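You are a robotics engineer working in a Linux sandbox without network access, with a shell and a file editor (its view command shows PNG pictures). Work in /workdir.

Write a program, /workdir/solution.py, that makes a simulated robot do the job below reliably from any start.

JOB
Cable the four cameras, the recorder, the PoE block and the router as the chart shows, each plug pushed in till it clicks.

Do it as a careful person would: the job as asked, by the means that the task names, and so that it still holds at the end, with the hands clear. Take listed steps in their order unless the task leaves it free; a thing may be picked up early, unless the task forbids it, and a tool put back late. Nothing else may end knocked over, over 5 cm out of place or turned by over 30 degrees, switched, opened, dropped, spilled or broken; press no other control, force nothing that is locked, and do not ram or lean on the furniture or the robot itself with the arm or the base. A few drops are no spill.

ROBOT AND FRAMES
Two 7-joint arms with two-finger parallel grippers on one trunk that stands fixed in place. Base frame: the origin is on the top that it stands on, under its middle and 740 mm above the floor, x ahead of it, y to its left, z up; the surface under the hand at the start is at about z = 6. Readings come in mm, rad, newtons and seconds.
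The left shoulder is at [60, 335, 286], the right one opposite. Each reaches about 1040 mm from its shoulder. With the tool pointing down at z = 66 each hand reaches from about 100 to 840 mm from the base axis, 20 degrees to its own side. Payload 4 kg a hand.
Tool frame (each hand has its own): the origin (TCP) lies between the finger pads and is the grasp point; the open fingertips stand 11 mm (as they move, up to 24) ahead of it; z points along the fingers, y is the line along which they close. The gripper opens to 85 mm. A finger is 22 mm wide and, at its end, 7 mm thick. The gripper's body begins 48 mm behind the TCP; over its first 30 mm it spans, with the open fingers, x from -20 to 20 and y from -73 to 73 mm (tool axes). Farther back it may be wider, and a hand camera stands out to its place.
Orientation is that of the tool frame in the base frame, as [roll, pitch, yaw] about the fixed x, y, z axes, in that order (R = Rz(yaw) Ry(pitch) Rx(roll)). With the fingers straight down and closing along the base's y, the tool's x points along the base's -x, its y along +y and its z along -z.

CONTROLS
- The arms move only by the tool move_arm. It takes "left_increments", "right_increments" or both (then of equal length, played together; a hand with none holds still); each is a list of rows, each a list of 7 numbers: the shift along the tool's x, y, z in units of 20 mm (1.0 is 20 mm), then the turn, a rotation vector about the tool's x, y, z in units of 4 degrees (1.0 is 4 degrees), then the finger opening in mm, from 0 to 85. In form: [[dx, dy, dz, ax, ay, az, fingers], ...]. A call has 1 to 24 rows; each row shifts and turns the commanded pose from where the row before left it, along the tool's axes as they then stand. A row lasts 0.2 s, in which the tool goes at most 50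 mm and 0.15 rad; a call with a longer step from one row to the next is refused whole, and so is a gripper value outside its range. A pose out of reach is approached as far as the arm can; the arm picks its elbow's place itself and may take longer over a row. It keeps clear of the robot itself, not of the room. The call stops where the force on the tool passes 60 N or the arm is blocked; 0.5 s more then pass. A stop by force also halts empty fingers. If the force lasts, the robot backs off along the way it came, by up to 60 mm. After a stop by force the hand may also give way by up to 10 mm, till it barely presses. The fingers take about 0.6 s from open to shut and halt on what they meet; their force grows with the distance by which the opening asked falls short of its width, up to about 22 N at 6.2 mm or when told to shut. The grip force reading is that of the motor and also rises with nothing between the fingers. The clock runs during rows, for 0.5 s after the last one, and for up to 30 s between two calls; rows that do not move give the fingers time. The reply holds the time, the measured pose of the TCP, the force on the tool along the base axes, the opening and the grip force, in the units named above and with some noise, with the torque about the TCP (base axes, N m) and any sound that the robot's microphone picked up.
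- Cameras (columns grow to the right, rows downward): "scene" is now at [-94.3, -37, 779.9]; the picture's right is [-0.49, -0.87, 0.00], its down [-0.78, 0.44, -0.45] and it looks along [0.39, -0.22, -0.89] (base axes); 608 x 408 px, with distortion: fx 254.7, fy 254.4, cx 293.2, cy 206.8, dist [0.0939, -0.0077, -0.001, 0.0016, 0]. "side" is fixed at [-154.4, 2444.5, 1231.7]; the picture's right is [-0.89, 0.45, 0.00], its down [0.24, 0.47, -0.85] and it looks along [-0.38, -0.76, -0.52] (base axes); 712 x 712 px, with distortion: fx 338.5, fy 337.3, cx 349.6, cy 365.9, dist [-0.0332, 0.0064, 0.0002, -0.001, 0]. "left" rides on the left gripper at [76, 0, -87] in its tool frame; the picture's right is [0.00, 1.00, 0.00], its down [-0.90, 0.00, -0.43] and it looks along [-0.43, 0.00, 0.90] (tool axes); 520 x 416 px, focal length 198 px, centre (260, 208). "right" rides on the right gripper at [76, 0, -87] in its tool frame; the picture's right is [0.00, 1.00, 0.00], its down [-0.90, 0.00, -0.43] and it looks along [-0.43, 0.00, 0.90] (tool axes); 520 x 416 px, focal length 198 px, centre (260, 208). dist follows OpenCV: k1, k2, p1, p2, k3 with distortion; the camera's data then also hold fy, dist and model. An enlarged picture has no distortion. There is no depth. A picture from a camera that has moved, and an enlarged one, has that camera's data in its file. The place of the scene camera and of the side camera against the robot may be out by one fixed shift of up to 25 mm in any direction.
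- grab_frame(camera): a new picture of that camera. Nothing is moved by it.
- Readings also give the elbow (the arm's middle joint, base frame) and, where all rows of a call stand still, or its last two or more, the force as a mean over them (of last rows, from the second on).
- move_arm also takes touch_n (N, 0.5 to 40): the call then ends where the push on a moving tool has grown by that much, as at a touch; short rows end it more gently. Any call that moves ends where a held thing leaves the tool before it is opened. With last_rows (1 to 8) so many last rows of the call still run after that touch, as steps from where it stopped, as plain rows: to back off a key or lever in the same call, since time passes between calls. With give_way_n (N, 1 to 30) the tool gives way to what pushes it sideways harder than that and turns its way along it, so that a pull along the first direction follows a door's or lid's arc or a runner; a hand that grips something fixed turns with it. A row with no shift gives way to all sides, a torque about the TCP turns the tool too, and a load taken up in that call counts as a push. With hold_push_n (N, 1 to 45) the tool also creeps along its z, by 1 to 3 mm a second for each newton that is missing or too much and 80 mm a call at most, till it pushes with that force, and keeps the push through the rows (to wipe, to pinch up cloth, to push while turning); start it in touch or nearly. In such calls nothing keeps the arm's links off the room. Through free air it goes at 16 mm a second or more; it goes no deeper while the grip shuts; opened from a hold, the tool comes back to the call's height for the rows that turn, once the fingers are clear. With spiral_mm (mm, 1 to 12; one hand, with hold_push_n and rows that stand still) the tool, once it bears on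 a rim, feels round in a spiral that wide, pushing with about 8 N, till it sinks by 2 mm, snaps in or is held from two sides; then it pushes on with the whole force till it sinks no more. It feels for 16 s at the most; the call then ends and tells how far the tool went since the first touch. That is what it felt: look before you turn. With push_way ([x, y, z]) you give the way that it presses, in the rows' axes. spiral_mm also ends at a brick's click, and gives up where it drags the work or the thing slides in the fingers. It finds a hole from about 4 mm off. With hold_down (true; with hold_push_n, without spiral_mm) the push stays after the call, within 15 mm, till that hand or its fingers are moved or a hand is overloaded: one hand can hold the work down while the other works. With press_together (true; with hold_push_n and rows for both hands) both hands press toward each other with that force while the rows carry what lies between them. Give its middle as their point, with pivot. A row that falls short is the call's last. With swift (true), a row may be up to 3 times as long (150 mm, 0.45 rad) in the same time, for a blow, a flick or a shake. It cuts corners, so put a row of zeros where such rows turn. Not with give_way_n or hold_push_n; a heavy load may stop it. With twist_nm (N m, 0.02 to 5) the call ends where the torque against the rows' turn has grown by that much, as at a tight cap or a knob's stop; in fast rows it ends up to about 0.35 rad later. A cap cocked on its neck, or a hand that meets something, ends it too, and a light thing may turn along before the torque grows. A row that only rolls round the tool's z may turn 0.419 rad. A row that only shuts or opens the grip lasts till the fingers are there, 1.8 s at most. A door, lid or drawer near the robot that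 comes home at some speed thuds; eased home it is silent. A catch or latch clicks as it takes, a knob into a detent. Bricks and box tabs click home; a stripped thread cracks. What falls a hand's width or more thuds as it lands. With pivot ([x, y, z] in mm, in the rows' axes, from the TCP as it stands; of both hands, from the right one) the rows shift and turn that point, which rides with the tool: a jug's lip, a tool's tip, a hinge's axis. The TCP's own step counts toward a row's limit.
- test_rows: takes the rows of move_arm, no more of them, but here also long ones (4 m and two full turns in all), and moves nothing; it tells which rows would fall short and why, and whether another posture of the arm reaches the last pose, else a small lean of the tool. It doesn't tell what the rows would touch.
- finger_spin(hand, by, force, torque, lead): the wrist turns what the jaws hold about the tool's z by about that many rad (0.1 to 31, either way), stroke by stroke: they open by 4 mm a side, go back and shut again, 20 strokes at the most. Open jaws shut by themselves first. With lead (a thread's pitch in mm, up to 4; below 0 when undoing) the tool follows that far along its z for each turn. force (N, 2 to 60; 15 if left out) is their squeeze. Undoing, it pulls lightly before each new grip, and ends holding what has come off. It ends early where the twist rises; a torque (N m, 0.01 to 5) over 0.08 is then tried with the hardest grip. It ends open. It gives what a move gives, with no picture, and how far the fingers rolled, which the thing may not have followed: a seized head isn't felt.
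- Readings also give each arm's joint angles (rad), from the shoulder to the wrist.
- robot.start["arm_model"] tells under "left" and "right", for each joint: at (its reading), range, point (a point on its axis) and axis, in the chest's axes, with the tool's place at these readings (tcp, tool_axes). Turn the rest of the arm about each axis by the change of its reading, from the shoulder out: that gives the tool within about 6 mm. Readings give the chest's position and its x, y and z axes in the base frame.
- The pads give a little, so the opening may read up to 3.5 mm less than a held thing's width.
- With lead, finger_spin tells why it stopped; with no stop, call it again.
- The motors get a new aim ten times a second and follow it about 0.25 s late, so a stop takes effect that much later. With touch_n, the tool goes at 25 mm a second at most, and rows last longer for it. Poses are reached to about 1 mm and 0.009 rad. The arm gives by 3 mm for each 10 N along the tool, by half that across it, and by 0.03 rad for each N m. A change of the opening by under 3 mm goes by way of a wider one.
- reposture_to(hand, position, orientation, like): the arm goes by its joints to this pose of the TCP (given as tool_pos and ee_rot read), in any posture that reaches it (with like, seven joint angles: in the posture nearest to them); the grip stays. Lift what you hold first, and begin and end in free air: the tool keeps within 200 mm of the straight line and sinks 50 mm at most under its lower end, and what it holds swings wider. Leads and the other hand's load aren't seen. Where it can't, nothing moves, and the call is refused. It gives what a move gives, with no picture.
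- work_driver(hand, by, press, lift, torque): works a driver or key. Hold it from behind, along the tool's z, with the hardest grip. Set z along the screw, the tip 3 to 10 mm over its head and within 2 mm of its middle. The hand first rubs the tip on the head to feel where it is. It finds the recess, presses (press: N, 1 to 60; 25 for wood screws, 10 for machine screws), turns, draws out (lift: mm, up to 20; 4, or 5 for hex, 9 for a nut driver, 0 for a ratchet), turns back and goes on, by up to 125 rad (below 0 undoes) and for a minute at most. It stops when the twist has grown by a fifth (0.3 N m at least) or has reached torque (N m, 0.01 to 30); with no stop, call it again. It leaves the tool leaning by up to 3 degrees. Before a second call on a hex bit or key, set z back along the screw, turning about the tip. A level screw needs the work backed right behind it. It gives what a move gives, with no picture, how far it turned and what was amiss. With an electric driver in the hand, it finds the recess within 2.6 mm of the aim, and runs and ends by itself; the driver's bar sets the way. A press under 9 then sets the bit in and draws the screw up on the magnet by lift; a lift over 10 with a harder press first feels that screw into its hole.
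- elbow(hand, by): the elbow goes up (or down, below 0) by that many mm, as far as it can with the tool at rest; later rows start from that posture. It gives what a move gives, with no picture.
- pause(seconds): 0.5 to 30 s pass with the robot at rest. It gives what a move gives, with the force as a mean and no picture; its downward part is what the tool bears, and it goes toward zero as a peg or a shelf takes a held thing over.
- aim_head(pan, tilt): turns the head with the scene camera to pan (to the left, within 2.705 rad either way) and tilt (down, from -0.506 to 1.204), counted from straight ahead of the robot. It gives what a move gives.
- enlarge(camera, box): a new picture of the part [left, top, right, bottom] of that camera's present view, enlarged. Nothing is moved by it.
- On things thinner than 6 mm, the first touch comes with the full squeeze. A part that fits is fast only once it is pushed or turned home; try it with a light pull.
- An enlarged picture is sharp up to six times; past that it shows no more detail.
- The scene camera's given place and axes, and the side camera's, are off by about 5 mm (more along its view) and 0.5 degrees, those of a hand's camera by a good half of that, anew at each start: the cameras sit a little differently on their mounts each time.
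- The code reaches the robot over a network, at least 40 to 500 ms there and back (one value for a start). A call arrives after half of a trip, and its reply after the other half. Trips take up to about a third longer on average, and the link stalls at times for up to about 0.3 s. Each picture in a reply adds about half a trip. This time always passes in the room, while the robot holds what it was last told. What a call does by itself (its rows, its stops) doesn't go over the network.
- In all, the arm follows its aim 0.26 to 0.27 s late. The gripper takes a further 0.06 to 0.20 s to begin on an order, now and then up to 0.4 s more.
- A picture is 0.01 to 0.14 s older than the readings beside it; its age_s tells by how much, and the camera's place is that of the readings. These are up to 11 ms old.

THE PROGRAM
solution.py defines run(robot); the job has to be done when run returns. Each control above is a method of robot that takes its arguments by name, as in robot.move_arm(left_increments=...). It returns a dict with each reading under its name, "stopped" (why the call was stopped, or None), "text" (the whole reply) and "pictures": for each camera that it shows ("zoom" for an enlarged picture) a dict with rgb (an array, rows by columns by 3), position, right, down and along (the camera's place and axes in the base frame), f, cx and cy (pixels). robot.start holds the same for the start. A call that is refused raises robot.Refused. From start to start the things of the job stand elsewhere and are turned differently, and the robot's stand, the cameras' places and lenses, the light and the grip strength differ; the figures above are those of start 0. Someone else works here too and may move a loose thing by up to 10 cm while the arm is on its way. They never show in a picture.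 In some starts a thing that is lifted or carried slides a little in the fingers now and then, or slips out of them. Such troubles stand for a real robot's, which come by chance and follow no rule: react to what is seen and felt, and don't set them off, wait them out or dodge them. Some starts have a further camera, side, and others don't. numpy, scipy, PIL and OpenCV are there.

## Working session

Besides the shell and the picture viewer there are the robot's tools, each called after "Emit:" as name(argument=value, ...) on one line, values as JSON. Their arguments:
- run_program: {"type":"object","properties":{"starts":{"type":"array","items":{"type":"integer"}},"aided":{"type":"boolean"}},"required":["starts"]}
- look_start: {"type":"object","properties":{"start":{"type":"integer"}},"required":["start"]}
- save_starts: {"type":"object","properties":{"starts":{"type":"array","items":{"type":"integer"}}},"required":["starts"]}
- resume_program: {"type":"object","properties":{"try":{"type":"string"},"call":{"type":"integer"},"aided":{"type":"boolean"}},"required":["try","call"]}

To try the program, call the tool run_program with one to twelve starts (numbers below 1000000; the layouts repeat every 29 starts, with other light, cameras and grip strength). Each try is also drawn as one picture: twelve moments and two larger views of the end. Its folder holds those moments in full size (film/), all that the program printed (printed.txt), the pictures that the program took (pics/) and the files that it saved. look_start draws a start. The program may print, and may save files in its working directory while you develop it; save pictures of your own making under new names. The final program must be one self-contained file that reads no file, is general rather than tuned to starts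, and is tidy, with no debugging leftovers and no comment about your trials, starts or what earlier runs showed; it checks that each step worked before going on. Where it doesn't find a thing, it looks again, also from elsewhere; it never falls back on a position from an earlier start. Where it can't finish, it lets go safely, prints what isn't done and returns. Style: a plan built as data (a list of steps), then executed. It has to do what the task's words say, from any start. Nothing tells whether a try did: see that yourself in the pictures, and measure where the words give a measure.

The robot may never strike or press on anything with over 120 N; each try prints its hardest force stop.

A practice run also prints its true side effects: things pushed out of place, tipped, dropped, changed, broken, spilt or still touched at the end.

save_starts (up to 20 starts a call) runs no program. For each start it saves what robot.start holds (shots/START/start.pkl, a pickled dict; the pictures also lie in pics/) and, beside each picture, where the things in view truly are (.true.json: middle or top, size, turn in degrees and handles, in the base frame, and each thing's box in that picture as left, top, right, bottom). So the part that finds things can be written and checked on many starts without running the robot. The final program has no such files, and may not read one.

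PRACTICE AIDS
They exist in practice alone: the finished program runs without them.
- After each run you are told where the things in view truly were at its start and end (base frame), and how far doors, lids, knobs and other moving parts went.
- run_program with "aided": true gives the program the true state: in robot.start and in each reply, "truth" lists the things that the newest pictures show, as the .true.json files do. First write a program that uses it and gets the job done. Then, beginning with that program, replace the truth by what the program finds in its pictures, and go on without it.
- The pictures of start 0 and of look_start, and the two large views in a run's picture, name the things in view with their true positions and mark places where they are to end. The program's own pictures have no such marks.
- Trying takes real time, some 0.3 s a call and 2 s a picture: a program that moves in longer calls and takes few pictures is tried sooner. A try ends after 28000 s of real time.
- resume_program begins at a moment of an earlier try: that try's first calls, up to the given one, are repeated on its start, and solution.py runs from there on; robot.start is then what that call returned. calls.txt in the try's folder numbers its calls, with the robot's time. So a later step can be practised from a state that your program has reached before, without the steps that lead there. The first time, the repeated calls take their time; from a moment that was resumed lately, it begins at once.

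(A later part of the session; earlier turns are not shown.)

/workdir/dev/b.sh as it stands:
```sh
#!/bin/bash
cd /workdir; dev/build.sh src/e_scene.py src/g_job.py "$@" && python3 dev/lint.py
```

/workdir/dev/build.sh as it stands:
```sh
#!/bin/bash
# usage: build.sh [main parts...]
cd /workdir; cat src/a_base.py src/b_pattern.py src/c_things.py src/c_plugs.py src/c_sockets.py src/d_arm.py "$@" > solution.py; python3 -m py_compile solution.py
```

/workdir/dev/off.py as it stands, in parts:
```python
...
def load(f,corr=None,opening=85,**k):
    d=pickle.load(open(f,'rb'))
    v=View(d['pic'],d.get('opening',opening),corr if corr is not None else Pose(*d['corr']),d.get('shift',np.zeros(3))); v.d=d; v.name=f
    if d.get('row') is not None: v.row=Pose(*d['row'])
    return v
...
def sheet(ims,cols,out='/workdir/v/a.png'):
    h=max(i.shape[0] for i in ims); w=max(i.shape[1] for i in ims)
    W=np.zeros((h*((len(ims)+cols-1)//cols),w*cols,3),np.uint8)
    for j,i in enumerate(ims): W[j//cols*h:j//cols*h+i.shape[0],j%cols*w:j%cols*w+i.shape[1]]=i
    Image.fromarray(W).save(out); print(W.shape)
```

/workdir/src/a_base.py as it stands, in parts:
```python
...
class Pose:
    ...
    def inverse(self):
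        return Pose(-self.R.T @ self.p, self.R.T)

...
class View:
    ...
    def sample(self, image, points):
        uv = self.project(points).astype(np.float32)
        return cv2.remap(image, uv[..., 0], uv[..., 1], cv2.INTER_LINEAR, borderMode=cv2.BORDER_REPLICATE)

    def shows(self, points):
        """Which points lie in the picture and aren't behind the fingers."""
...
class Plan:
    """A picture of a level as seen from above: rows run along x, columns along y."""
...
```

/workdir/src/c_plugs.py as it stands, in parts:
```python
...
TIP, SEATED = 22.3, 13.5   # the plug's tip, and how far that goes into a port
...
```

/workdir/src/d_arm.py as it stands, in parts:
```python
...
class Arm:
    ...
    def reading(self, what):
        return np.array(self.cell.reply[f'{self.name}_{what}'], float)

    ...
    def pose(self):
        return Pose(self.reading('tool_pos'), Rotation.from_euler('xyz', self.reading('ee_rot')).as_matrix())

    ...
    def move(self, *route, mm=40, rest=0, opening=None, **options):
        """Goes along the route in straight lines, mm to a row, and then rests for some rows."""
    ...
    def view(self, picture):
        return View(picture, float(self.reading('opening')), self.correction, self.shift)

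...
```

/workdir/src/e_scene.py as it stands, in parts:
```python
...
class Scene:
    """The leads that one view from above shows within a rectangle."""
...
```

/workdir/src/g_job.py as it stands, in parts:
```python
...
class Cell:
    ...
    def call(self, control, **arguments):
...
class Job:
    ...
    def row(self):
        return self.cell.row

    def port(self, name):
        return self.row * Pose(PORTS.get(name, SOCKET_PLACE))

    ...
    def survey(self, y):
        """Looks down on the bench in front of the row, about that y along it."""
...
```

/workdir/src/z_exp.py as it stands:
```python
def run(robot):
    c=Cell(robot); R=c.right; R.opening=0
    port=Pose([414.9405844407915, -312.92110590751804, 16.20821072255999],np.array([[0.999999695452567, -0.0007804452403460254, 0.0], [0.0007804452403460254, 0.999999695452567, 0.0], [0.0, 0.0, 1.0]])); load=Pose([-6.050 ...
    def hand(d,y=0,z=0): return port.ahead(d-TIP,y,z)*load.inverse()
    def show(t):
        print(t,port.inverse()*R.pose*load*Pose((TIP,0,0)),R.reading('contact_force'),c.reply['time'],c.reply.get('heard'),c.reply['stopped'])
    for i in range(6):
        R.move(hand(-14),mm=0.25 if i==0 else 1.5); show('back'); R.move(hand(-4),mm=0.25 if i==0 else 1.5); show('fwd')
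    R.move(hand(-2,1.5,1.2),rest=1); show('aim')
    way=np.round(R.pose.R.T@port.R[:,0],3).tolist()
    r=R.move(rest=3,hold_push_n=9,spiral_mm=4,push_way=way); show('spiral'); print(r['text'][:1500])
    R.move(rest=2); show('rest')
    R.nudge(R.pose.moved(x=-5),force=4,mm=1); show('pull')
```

Emit:
resume_program(try="013_start0", call=62, aided=true)

```text
start 0: the program ran to its end; ended at 193 s after 17 calls; force stops 0; side effects: rig purple plug b is still touched; picture: runs/015_start0/film.png
truly, at the start (base frame, mm): white patch lead middle [246.0, 79.0, 3.0]; first white patch plug middle [341.0, 128.0, 5.0], turned -88.0 degrees; second white patch plug middle [344.0, 36.0, 5.0], turned -88.0 degrees; red patch lead middle [193.0, -157.0, 4.0]; first red patch plug middle [294.0, -128.0, 5.0], turned -100.0 degrees; second red patch plug middle [281.0, -215.0, 12.0], turned -98.0 degrees; orange patch lead middle [152.0, 144.0, 5.0]; first orange patch plug middle [245.0, 199.0, 5.0], turned -84.0 degrees; second orange patch plug middle [252.0, 105.0, 5.0], turned -85.0 degrees; black patch lead middle [238.0, -410.0, 3.0]; first black patch plug middle [343.0, -423.0, 5.0], turned -123.0 degrees; second black patch plug middle [294.0, -501.0, 5.0], turned -123.0 degrees; purple patch lead middle [226.0, -43.0, 3.0]; first purple patch plug middle [327.0, -11.0, 5.0], turned -98.0 degrees; second purple patch plug middle [314.0, -102.0, 5.0], turned -98.0 degrees; pink patch lead middle [221.0, -271.0, 3.0]
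truly, at the end (base frame, mm): white patch lead middle [246.0, 79.0, 3.0]; first white patch plug middle [341.0, 128.0, 5.0], turned -88.0 degrees; second white patch plug middle [344.0, 36.0, 5.0], turned -88.0 degrees; red patch lead middle [196.0, -162.0, 4.0]; first red patch plug middle [295.0, -158.0, 5.0], turned -114.0 degrees; second red patch plug middle [281.0, -215.0, 12.0], turned -96.0 degrees; orange patch lead middle [152.0, 144.0, 5.0]; first orange patch plug middle [245.0, 199.0, 5.0], turned -84.0 degrees; second orange patch plug middle [252.0, 105.0, 5.0], turned -85.0 degrees; black patch lead middle [238.0, -410.0, 3.0]; first black patch plug middle [343.0, -423.0, 5.0], turned -123.0 degrees; second black patch plug middle [294.0, -501.0, 5.0], turned -123.0 degrees; purple patch lead middle [273.0, -259.0, 12.0]; first purple patch plug middle [315.0, -136.0, 10.0], turned -44.0 degrees; second purple patch plug middle [393.0, -312.0, 18.0], turned -90.0 degrees; pink patch lead middle [222.0, -271.0, 3.0]
back <-13.1 -0.2 -0.4 | -0.1 0.1 -0.1> [0.6 0.2 0.7] 140.1 None None
fwd <-4.8 -0.1 -0.2 | -0.1 0.1 -0.1> [-0.1 -0.1 -0.4] 149.1 None None
back <-14.7 -0.7 -0.3 | -0.1 0.1 -0.1> [-0.2 -0.2 -0.5] 151.4 None None
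fwd <-4.0 1.1 -0.5 | 0.5 0.1 0.1> [-1.  -0.5  0.4] 153.8 None None
back <-13.5 -0.9 0.6 | -0.2 -0.2 -0.3> [-0.8 -0.2 -0.7] 156.0 None None
fwd <-4.6 0.4 0.3 | -0.1 -0.0 0.5> [ 0.3 -0.1  0.4] 158.2 None None
back <-14.0 -0.0 -0.5 | -0.2 0.2 0.1> [-0.7  0.1  0.2] 160.4 None None
fwd <-3.2 0.5 0.4 | 0.4 -0.2 -0.2> [ 0.2  0.6 -0.5] 162.7 None None
back <-14.3 0.6 0.4 | -0.1 -0.2 -0.2> [-0.6  0.5  0. ] 165.1 None None
fwd <-3.9 0.3 -1.3 | -0.0 0.2 0.1> [ 0.   0.3 -0.3] 167.3 None None
back <-14.7 -1.3 1.7 | -0.0 0.2 0.1> [0.1 0.7 0. ] 169.5 None None
fwd <-3.5 0.5 -0.4 | -0.1 -0.4 0.2> [-0.9 -0.7 -0.9] 171.9 None None
aim <-1.6 1.5 1.1 | -0.1 0.3 0.1> [-0.2 -0.7  0.6] 173.2 None None
spiral <-0.7 1.6 1.0 | 0.1 0.9 0.6> [-7.1  1.1 -0.5] 190.6 None None
time: 190.6
left_tool_pos: [353.6, 479.8, 378.8]
left_ee_rot: [-3.138, -0.005, -1.751]
left_contact_force: [0.4, 0.5, 0.4]
left_mean force: [-0.06, 0.06, 0.02]
left_ft_torque: [0.0, 0.02, 0.01]
left_opening: 85.0
left_grasp_force: 0.0
left_joint angles: [-0.421, 0.037, 0.063, 1.592, -0.009, 1.515, 2.234]
left_elbow: [72.2, 340.5, 704.9]
right_tool_pos: [384.0, -311.1, 40.6]
right_ee_rot: [3.133, 0.08, 3.133]
right_contact_force: [-7.1, 1.1, -0.5]
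right_mean force: [-7.89, -0.28, 0.27]
right_ft_torque: [0.04, 0.18, 0.03]
right_opening: 13.2
right_grasp_force: 21.8
right_joint angles: [-0.456, 0.649, -0.693, 2.313, -2.039, -0.449, -1.166]
right_elbow: [281.0, -444.4, 624.7]
right joints allow a turn about the tool's z of: [2.793, -4.538]
the right tool went since the first touch: [0.9, -0.6, 0.6]
chest position: [0.1, 0.0, 285.8]
chest axes: [[1.0, 0.0, 0.0], [0.0, 1.0, 0.0], [0.0, 0.0, 1.0]]
head pan, tilt: [-0.513, 1.108]
rest <-0.7 1.4 0.9 | 0.0 0.9 0.6> [-7.8  1.9  0.2] 191.8 None None
pull <-0.7 0.6 0.8 | 0.2 0.6 -0.2> [-1.  -1.2 -0.3] 193.2 None stopped in row 3 (right hand): the force on the tool changed by as much as was asked; the commanded pose now lies on the row's line, as far along as the tool got
```

```bash
cd /workdir; python3 - <<'E'
s=open('src/z_exp.py').read()
s=s[:s.index('    for i in range(6)')]+'''    way=np.round(R.pose.R.T@port.R[:,0],3).tolist()
    tip=lambda: (port.inverse()*R.pose*load)([TIP,0,0])
    R.move(hand(-4),rest=1)
    def shift(d,**k): c.call('move_arm',right_increments=[[*np.round(R.pose.R.T@np.array(d,float)/20,2).tolist(),0,0,0,0]],**k)
    at=np.array([0,0.])
    for y,z in [(0,0),(0,0),(0.6,0),(1,0),(1.4,0),(-0.6,0),(-1,0),(-1.4,0),(0,0.6),(0,1),(0,1.6),(0,-0.6),(0,-1),(0,-1.6),(0,2.2),(0,-2.2),(0.6,0.6),(-0.6,-0.6),(0,0)]:
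        shift([-3.5-tip()[0],y-at[0],z-at[1]]); at=np.array([y,z]); a=tip()
        R.move(rest=2,hold_push_n=4,push_way=way); b=tip()
        print((y,z),np.round(a,1),'->',np.round(b,1),R.reading('contact_force'),c.reply.get('heard'))
        if c.reply.get('heard'): break
'''
open('src/z_exp.py','w').write(s)
E
dev/b.sh src/z_exp.py >/dev/null
```

```text
(no output)
```

Emit:
resume_program(try="013_start0", call=62, aided=true)

```text
start 0: the program ran to its end; ended at 180 s after 39 calls; force stops 0; side effects: rig purple plug b is still touched; picture: runs/016_start0/film.png
truly, at the start (base frame, mm): white patch lead middle [246.0, 79.0, 3.0]; first white patch plug middle [341.0, 128.0, 5.0], turned -88.0 degrees; second white patch plug middle [344.0, 36.0, 5.0], turned -88.0 degrees; red patch lead middle [193.0, -157.0, 4.0]; first red patch plug middle [294.0, -128.0, 5.0], turned -100.0 degrees; second red patch plug middle [281.0, -215.0, 12.0], turned -98.0 degrees; orange patch lead middle [152.0, 144.0, 5.0]; first orange patch plug middle [245.0, 199.0, 5.0], turned -84.0 degrees; second orange patch plug middle [252.0, 105.0, 5.0], turned -85.0 degrees; black patch lead middle [238.0, -410.0, 3.0]; first black patch plug middle [343.0, -423.0, 5.0], turned -123.0 degrees; second black patch plug middle [294.0, -501.0, 5.0], turned -123.0 degrees; purple patch lead middle [226.0, -43.0, 3.0]; first purple patch plug middle [327.0, -11.0, 5.0], turned -98.0 degrees; second purple patch plug middle [314.0, -102.0, 5.0], turned -98.0 degrees; pink patch lead middle [221.0, -271.0, 3.0]
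truly, at the end (base frame, mm): white patch lead middle [246.0, 79.0, 3.0]; first white patch plug middle [341.0, 128.0, 5.0], turned -88.0 degrees; second white patch plug middle [344.0, 36.0, 5.0], turned -88.0 degrees; red patch lead middle [196.0, -162.0, 4.0]; first red patch plug middle [295.0, -158.0, 5.0], turned -113.0 degrees; second red patch plug middle [281.0, -215.0, 12.0], turned -96.0 degrees; orange patch lead middle [152.0, 144.0, 5.0]; first orange patch plug middle [245.0, 199.0, 5.0], turned -84.0 degrees; second orange patch plug middle [252.0, 105.0, 5.0], turned -85.0 degrees; black patch lead middle [238.0, -410.0, 3.0]; first black patch plug middle [343.0, -423.0, 5.0], turned -123.0 degrees; second black patch plug middle [294.0, -501.0, 5.0], turned -123.0 degrees; purple patch lead middle [273.0, -260.0, 12.0]; first purple patch plug middle [314.0, -136.0, 10.0], turned -43.0 degrees; second purple patch plug middle [393.0, -314.0, 16.0], turned -90.0 degrees; pink patch lead middle [221.0, -271.0, 3.0]
(0, 0) [-3.3 -0.5 -0.5] -> [-1.4 -0.8 -0.6] [-2.5 -0.3 -0.1] None
(0, 0) [-1.5 -0.7 -0.7] -> [-1.4 -0.9 -1. ] [-3.6  0.   1.3] None
(0.6, 0) [-2.1 -0.3 -0.8] -> [ 0.6 -0.3 -0.9] [0.2 0.  0.4] None
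(1, 0) [-2.6  0.1 -0.8] -> [-0.  -0.1 -0.9] [0.1 0.4 0.8] None
(1.4, 0) [-2.8  0.5 -0.1] -> [-0.4  0.2 -0.3] [ 0.1 -0.1 -1.5] None
(-0.6, 0) [-3.3 -1.1 -0.5] -> [-1.6 -1.3 -0.7] [-2.7  0.7 -0.3] None
(-1, 0) [-1.4 -2.2 -0.2] -> [-1.4 -1.6 -0.8] [-3.5  0.9  0.4] None
(-1.4, 0) [-1.5 -1.7 -0.8] -> [-1.6 -2.2 -1.2] [-4.   0.   0.7] None
(0, 0.6) [-0.5 -0.1 -0.2] -> [ 3.  -0.5 -0.3] [-1.1  0.5 -2.8] None
(0, 1) [-3.5 -0.2  0.9] -> [-1.5 -0.3  0.4] [-3.3 -0.4  0.3] None
(0, 1.6) [-1.5 -1.   1.5] -> [-1.4 -0.5  0.9] [-2.6 -0.1  1.9] None
(0, -0.6) [-1.5 -1.  -1. ] -> [-1.5 -0.9 -1.2] [-3.5 -0.3  0.8] None
(0, -1) [-1.5 -0.9 -1.1] -> [-1.5 -0.8 -1.2] [-2.5 -0.1  1.5] None
(0, -1.6) [-2.2 -0.9 -1.9] -> [-1.4 -1.3 -2.3] [-3.5 -0.9  1.2] None
(0, 2.2) [-1.6 -0.9  1.1] -> [-1.6 -1.   1.6] [-4.5  1.2 -0.1] None
(0, -2.2) [-1.4 -1.3 -2.2] -> [-1.2 -0.7 -2.8] [-4.1 -0.4  0.9] None
(0.6, 0.6) [-1.  -0.2  0.3] -> [ 2.1 -0.5 -0.1] [-0.2  1.1  0.5] None
(-0.6, -0.6) [-3.7 -1.5 -1.1] -> [-1.4 -1.7 -1.3] [-1.  -0.2  0.3] None
(0, 0) [-1.9 -1.1 -0.1] -> [-1.5 -1.  -0.7] [-3.5  1.3  0.8] None
```

```bash
cd /workdir
for s in 0 2 6 13; do echo == $s; grep -B3 "no room" runs/013_start$s/log.txt | grep -v "extra\|letter\|^--" | cut -c1-150 | grep "travel\|repost\|STEP" | head -8; done; grep -h "cover" runs/013_start0/log.txt | head -24 | cut -c1-90
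```

```text
== 0
 556.5    travel left <449.6 145.8 71.8 | -165.5 -33.0 180.0> margin -6.72
== 2
 150.2    travel right <370.0 -330.0 380.0 | 180.0 -0.0 180.0> margin 30.6
 154.7    travel left <354.4 -232.2 128.0 | -177.9 -0.0 180.0> margin -17.47
 159.2    travel right <370.0 -330.0 380.0 | 140.0 -0.0 180.0> margin 33.16
 164.0    travel left <354.0 -232.4 128.0 | -178.2 -0.0 180.0> margin -15.31
 710.5    travel right <370.0 -330.0 380.0 | 180.0 -0.0 180.0> margin 34.7
 715.4    travel left <256.9 -351.2 128.0 | 30.7 -0.0 180.0> margin -41.81
== 6
  97.9    travel right <370.0 -330.0 380.0 | 180.0 -0.0 180.0> margin 39.99
 101.7    travel left <310.1 -292.3 128.0 | 160.9 -0.0 180.0> margin -36.88
 104.0    travel right <370.0 -330.0 380.0 | 180.0 -0.0 180.0> margin 39.99
 107.3    travel left <310.2 -292.5 128.0 | 161.0 -0.0 180.0> margin -41.94
 109.5    travel right <370.0 -330.0 380.0 | 180.0 -0.0 180.0> margin 39.99
 113.4    travel left <339.5 -207.6 128.0 | 159.3 -0.0 180.0> margin -32.3
 116.8    travel right <370.0 -330.0 380.0 | 180.0 -0.0 180.0> margin 39.99
 120.7    travel left <339.8 -207.9 128.0 | 159.4 -0.0 180.0> margin -35.45
== 13
 101.2    travel right <370.0 -330.0 380.0 | 140.0 -0.0 180.0> margin 33.25
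 106.2    travel left <358.9 -140.0 128.0 | -177.5 -0.0 180.0> margin -42.42
 110.5    travel right <370.0 -330.0 380.0 | 100.0 -0.0 180.0> margin 39.91
 116.3    travel left <358.7 -140.4 128.0 | -177.7 -0.0 180.0> margin -13.81
 498.5    travel left <400.4 183.9 71.8 | -165.1 -33.0 180.0> margin -7.53
 576.1    travel left <401.0 182.7 71.8 | -165.1 -33.0 180.0> margin -8.0
 876.6    travel left <412.8 71.1 128.0 | 179.6 -0.0 180.0> margin -32.7
 882.1    travel left <318.5 25.4 128.0 | 174.7 -0.0 180.0> margin -40.68
 104.3    cover 28 [np.float32(0.0), np.float32(10.781118)]
 104.3    cover 23 [np.float32(0.0), np.float32(0.81457675)]
 197.1    cover 28 [np.float32(0.0), np.float32(40.467716)]
 197.1    cover 23 [np.float32(0.0), np.float32(26.225616)]
 197.1    cover 19 [np.float32(0.0), np.float32(17.141857)]
 213.7    cover 28 [np.float32(0.0), np.float32(40.271362)]
 213.7    cover 23 [np.float32(0.0), np.float32(28.344501)]
 213.7    cover 19 [np.float32(0.0), np.float32(19.794758)]
 230.4    cover 28 [np.float32(0.0), np.float32(44.829033)]
 230.4    cover 23 [np.float32(0.0), np.float32(27.926308)]
 230.4    cover 19 [np.float32(0.0), np.float32(20.259005)]
 290.6    cover 28 [np.float32(2.9123192), np.float32(81.26306)]
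 290.6    cover 23 [np.float32(2.9123192), np.float32(63.404503)]
 290.6    cover 19 [np.float32(2.9123192), np.float32(51.951797)]
 329.1    cover 28 [np.float32(21.303318), np.float32(47.3518)]
 329.1    cover 23 [np.float32(21.303318), np.float32(38.96074)]
 329.1    cover 19 [np.float32(21.303318), np.float32(38.96074)]
 385.3    cover 28 [np.float32(26.139277), np.float32(38.880245)]
 385.3    cover 23 [np.float32(26.139275), np.float32(34.26535)]
 385.3    cover 19 [np.float32(26.139275), np.float32(34.26535)]
 435.9    cover 28 [np.float32(0.0), np.float32(162.62827)]
 435.9    cover 23 [np.float32(0.0), np.float32(153.41083)]
 435.9    cover 19 [np.float32(0.0), np.float32(136.32828)]
 486.4    cover 28 [np.float32(0.0), np.float32(4.5417843)]
```

```bash
cd /workdir; cat >> dev/off.py <<'E'
exec(compile(open('/workdir/src/e_scene.py').read(),'scene','exec'))
PAL={'white':(255,255,255),'black':(0,255,0),'red':(255,0,0),'orange':(255,160,0),'pink':(255,150,220),'purple':(120,0,255)}
def draw(sc,scale=1,label=''):
    im=sc.view.sample(sc.view.rgb,sc.plan.points); m=np.full_like(im,70); m[~sc.open]=30
    for c,k in sc.masks.items(): m[k]=PAL[c]
    o=np.hstack([im[::-1,::-1],m[::-1,::-1]]); I=Image.fromarray(cv2.resize(o,None,fx=scale,fy=scale,interpolation=cv2.INTER_AREA)); ImageDraw.Draw(I).text((2,2),label,fill=(255,255,0)); return np.array(I)
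E
cat > dev/t1.py <<'E'
exec(open('/workdir/dev/off.py').read())
ims=[]
for f in sorted(glob.glob('runs/013_start0/*above*.pkl'))[:16]:
    v=load(f); g=Pose(*v.d['guess']); m=g([-20,0,0])[:2]
    ims.append(draw(Scene(v,v.row,m-85,m+85,0.5),0.6,os.path.basename(f)))
sheet(ims,4)
E
python3 dev/t1.py
```

```text
(816, 1632, 3)
```

View /workdir/v/a.png

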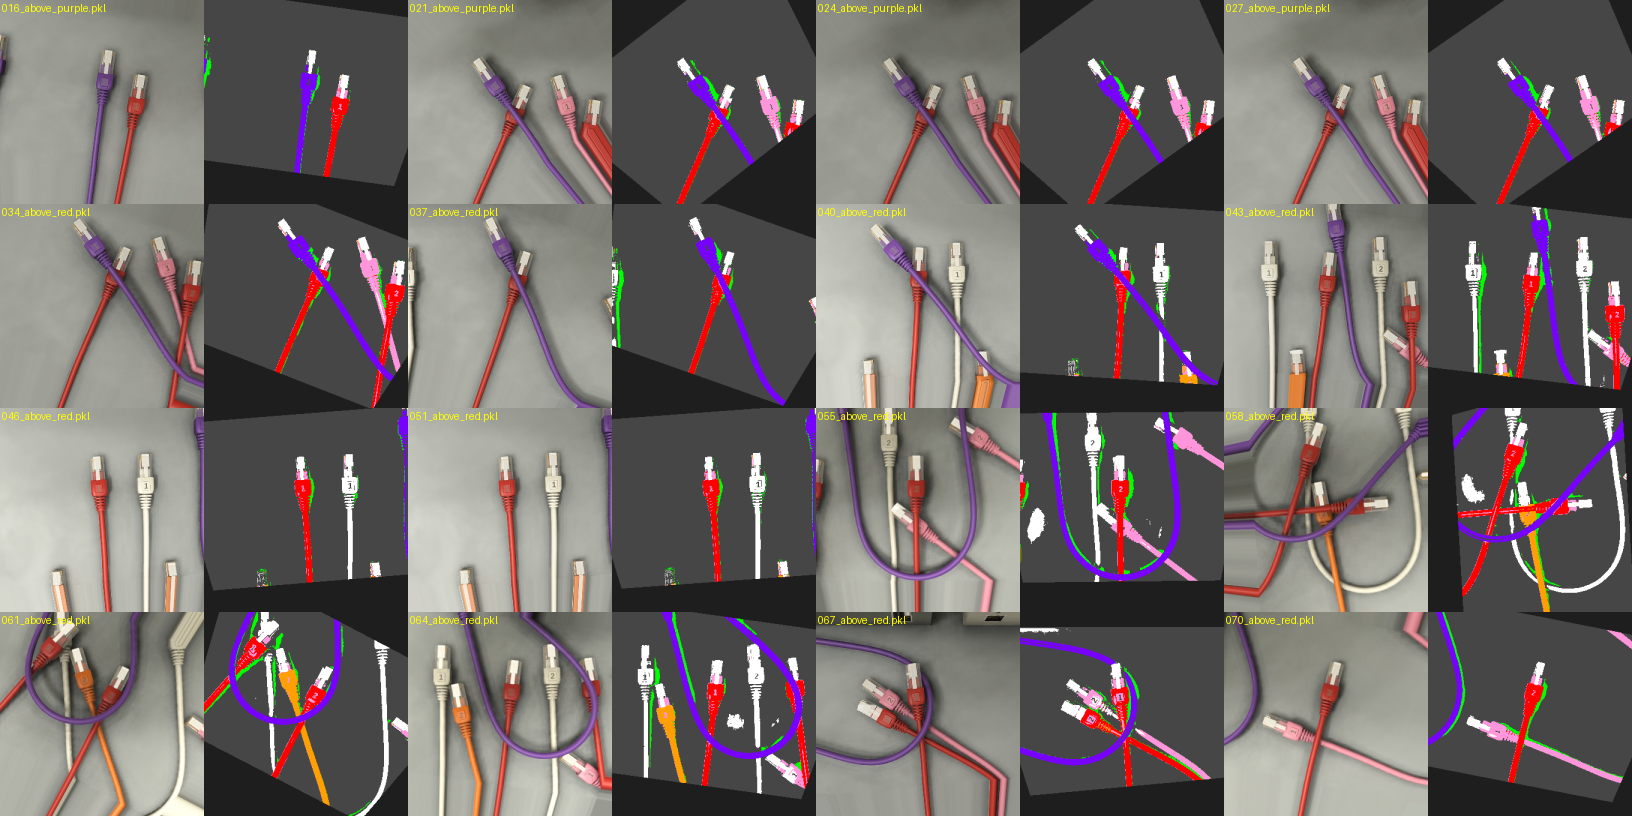

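```bash
cd /workdir; grep -h "inspect" runs/013_start*/log.txt | awk '{ if ($NF<0.5) print }' | cut -c1-120; echo; grep -c inspect runs/013_start*/log.txt; grep -h "held" runs/013_start*/log.txt | awk '{ if ($NF<0.75) print }' | cut -c1-100; grep -h PLAN runs/013_start*/log.txt | sed "s/'//g" | cut -c1-420
cat >> dev/off.py <<'E'
def whole(files,scale=1.0,label=''):
    vs=[load(f) for f in files]; row=vs[0].row
    pl=Plan(row.p[:2]+(-330,-650),row.p[:2]+(90,330),5,1/scale); out=np.zeros(pl.points.shape,np.uint8); best=np.full(pl.points.shape[:2],1e9)
    for v in vs:
        d=np.abs(pl.points[...,1]-v.camera.p[1])+1e6*~v.shows(pl.points); k=(d<best)&(d<1e6); out[k]=v.sample(v.rgb,pl.points)[k]; best[k]=d[k]
    I=Image.fromarray(out[::-1,::-1]); ImageDraw.Draw(I).text((2,2),label,fill=(255,255,0)); return np.array(I)
E
cat > dev/wh.py <<'E'
exec(open('/workdir/dev/off.py').read())
# usage: wh.py scale cols which(first|last|both) runs...
ims=[]
for r in sys.argv[4:]:
    fs=sorted(glob.glob(f'{r}/*survey.pkl'))
    if sys.argv[3]!='last': ims.append(whole(fs[:3],float(sys.argv[1]),r))
    if sys.argv[3]!='first': ims.append(whole(fs[-3:],float(sys.argv[1]),r))
sheet(ims,int(sys.argv[2]))
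E
python3 dev/wh.py 0.85 2 both runs/013_start{0,2,13}
```

```text
 290.6 inspect red <-123.5 -209.4 8.3 | -24.0 1.8 -4.6> 0.5 0.53 0.46
 852.1 inspect pink <-110.8 -73.2 11.2 | -165.2 3.6 8.8> 0.31 0.15 0.11
1014.0 inspect white <-159.3 10.3 5.2 | -170.2 12.9 0.1> 0.47 0.36 0.15
 731.7 inspect black <-162.6 -291.8 3.9 | 128.6 11.4 2.8> 0.36 0.19 0.31

runs/013_start0/log.txt:29
runs/013_start13/log.txt:18
runs/013_start2/log.txt:16
runs/013_start6/log.txt:2
 497.6 held red <-2.2 0.1 -0.2 | 0.2 -1.2 0.2> 0.47 0.48
 547.0 held red <-1.8 0.2 -0.2 | 0.5 -0.9 0.1> 0.47 0.54
  87.3 PLAN [(purple, PoE block uplink), (purple, router 2), (red, camera B), (red, recorder PoE 2), (orange, recorder PoE 3), (orange, camera C), (pink, camera D), (pink, PoE block 1), (white, camera A), (white, recorder PoE 1), (black, recorder LAN), (black, router 1)]
  92.1 PLAN [(purple, PoE block uplink), (purple, router 2), (orange, recorder PoE 3), (orange, camera C), (red, camera B), (red, recorder PoE 2), (pink, camera D), (pink, PoE block 1), (black, recorder LAN), (black, router 1), (white, camera A), (white, recorder PoE 1)]
  83.3 PLAN [(red, camera B), (red, recorder PoE 2), (orange, recorder PoE 3), (orange, camera C), (purple, PoE block uplink), (purple, router 2), (pink, camera D), (pink, PoE block 1), (black, recorder LAN), (black, router 1), (white, camera A), (white, recorder PoE 1)]
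  89.6 PLAN [(purple, PoE block uplink), (purple, router 2), (red, camera B), (red, recorder PoE 2), (orange, recorder PoE 3), (orange, camera C), (pink, camera D), (pink, PoE block 1), (white, camera A), (white, recorder PoE 1), (black, recorder LAN), (black, router 1)]
(1071, 1666, 3)
```

View /workdir/v/a.png

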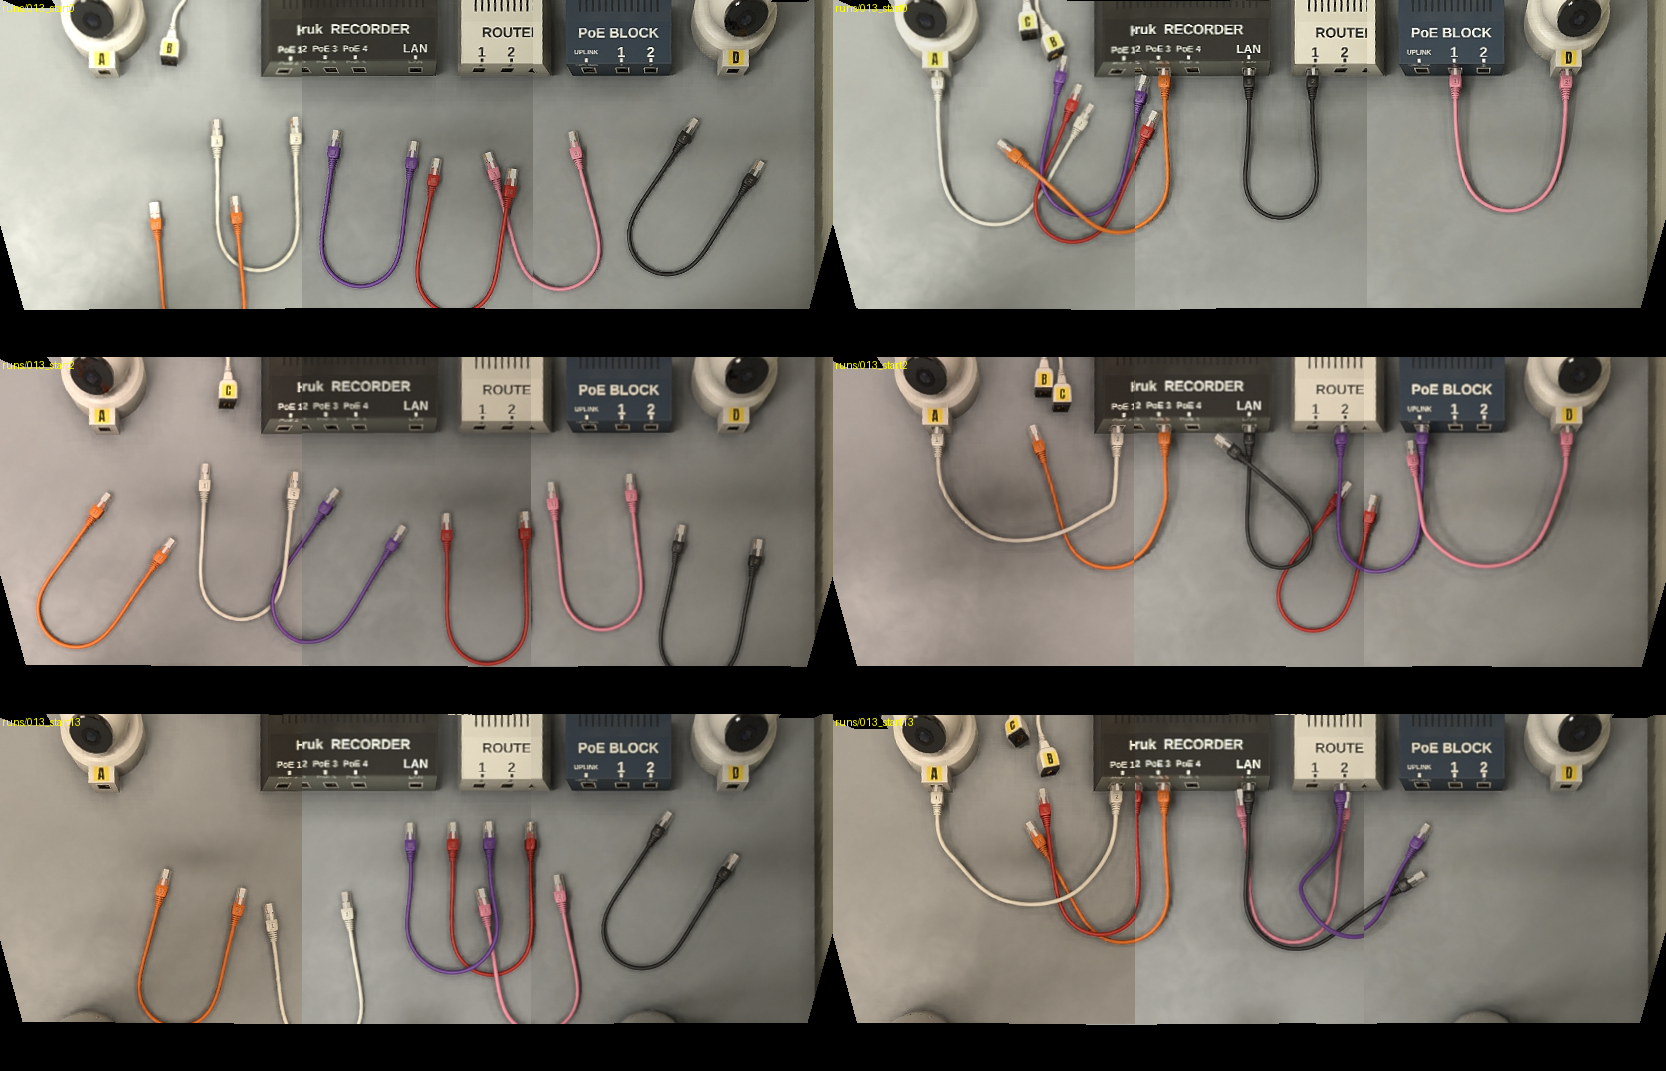

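```bash
cd /workdir && wc -l src/*.py dev/*
```

```text
  242 src/a_base.py
  119 src/b_pattern.py
   85 src/c_plugs.py
   43 src/c_sockets.py
   97 src/c_things.py
  237 src/d_arm.py
   48 src/e_scene.py
  473 src/g_job.py
   11 src/y_dev.py
   17 src/z_exp.py
   23 src/z_survey.py
    2 dev/b.sh
   29 dev/ba.py
    3 dev/build.sh
    1 dev/cal4.npy
   38 dev/fake.py
   35 dev/geo.py
   37 dev/kin.py
   50 dev/lib0.py
  114 dev/lib1.py
   18 dev/lint.py
   14 dev/mont.py
   59 dev/off.py
   13 dev/pm.py
    6 dev/t1.py
   13 dev/t2.py
    6 dev/t_row.py
    8 dev/wh.py
 1841 total
```

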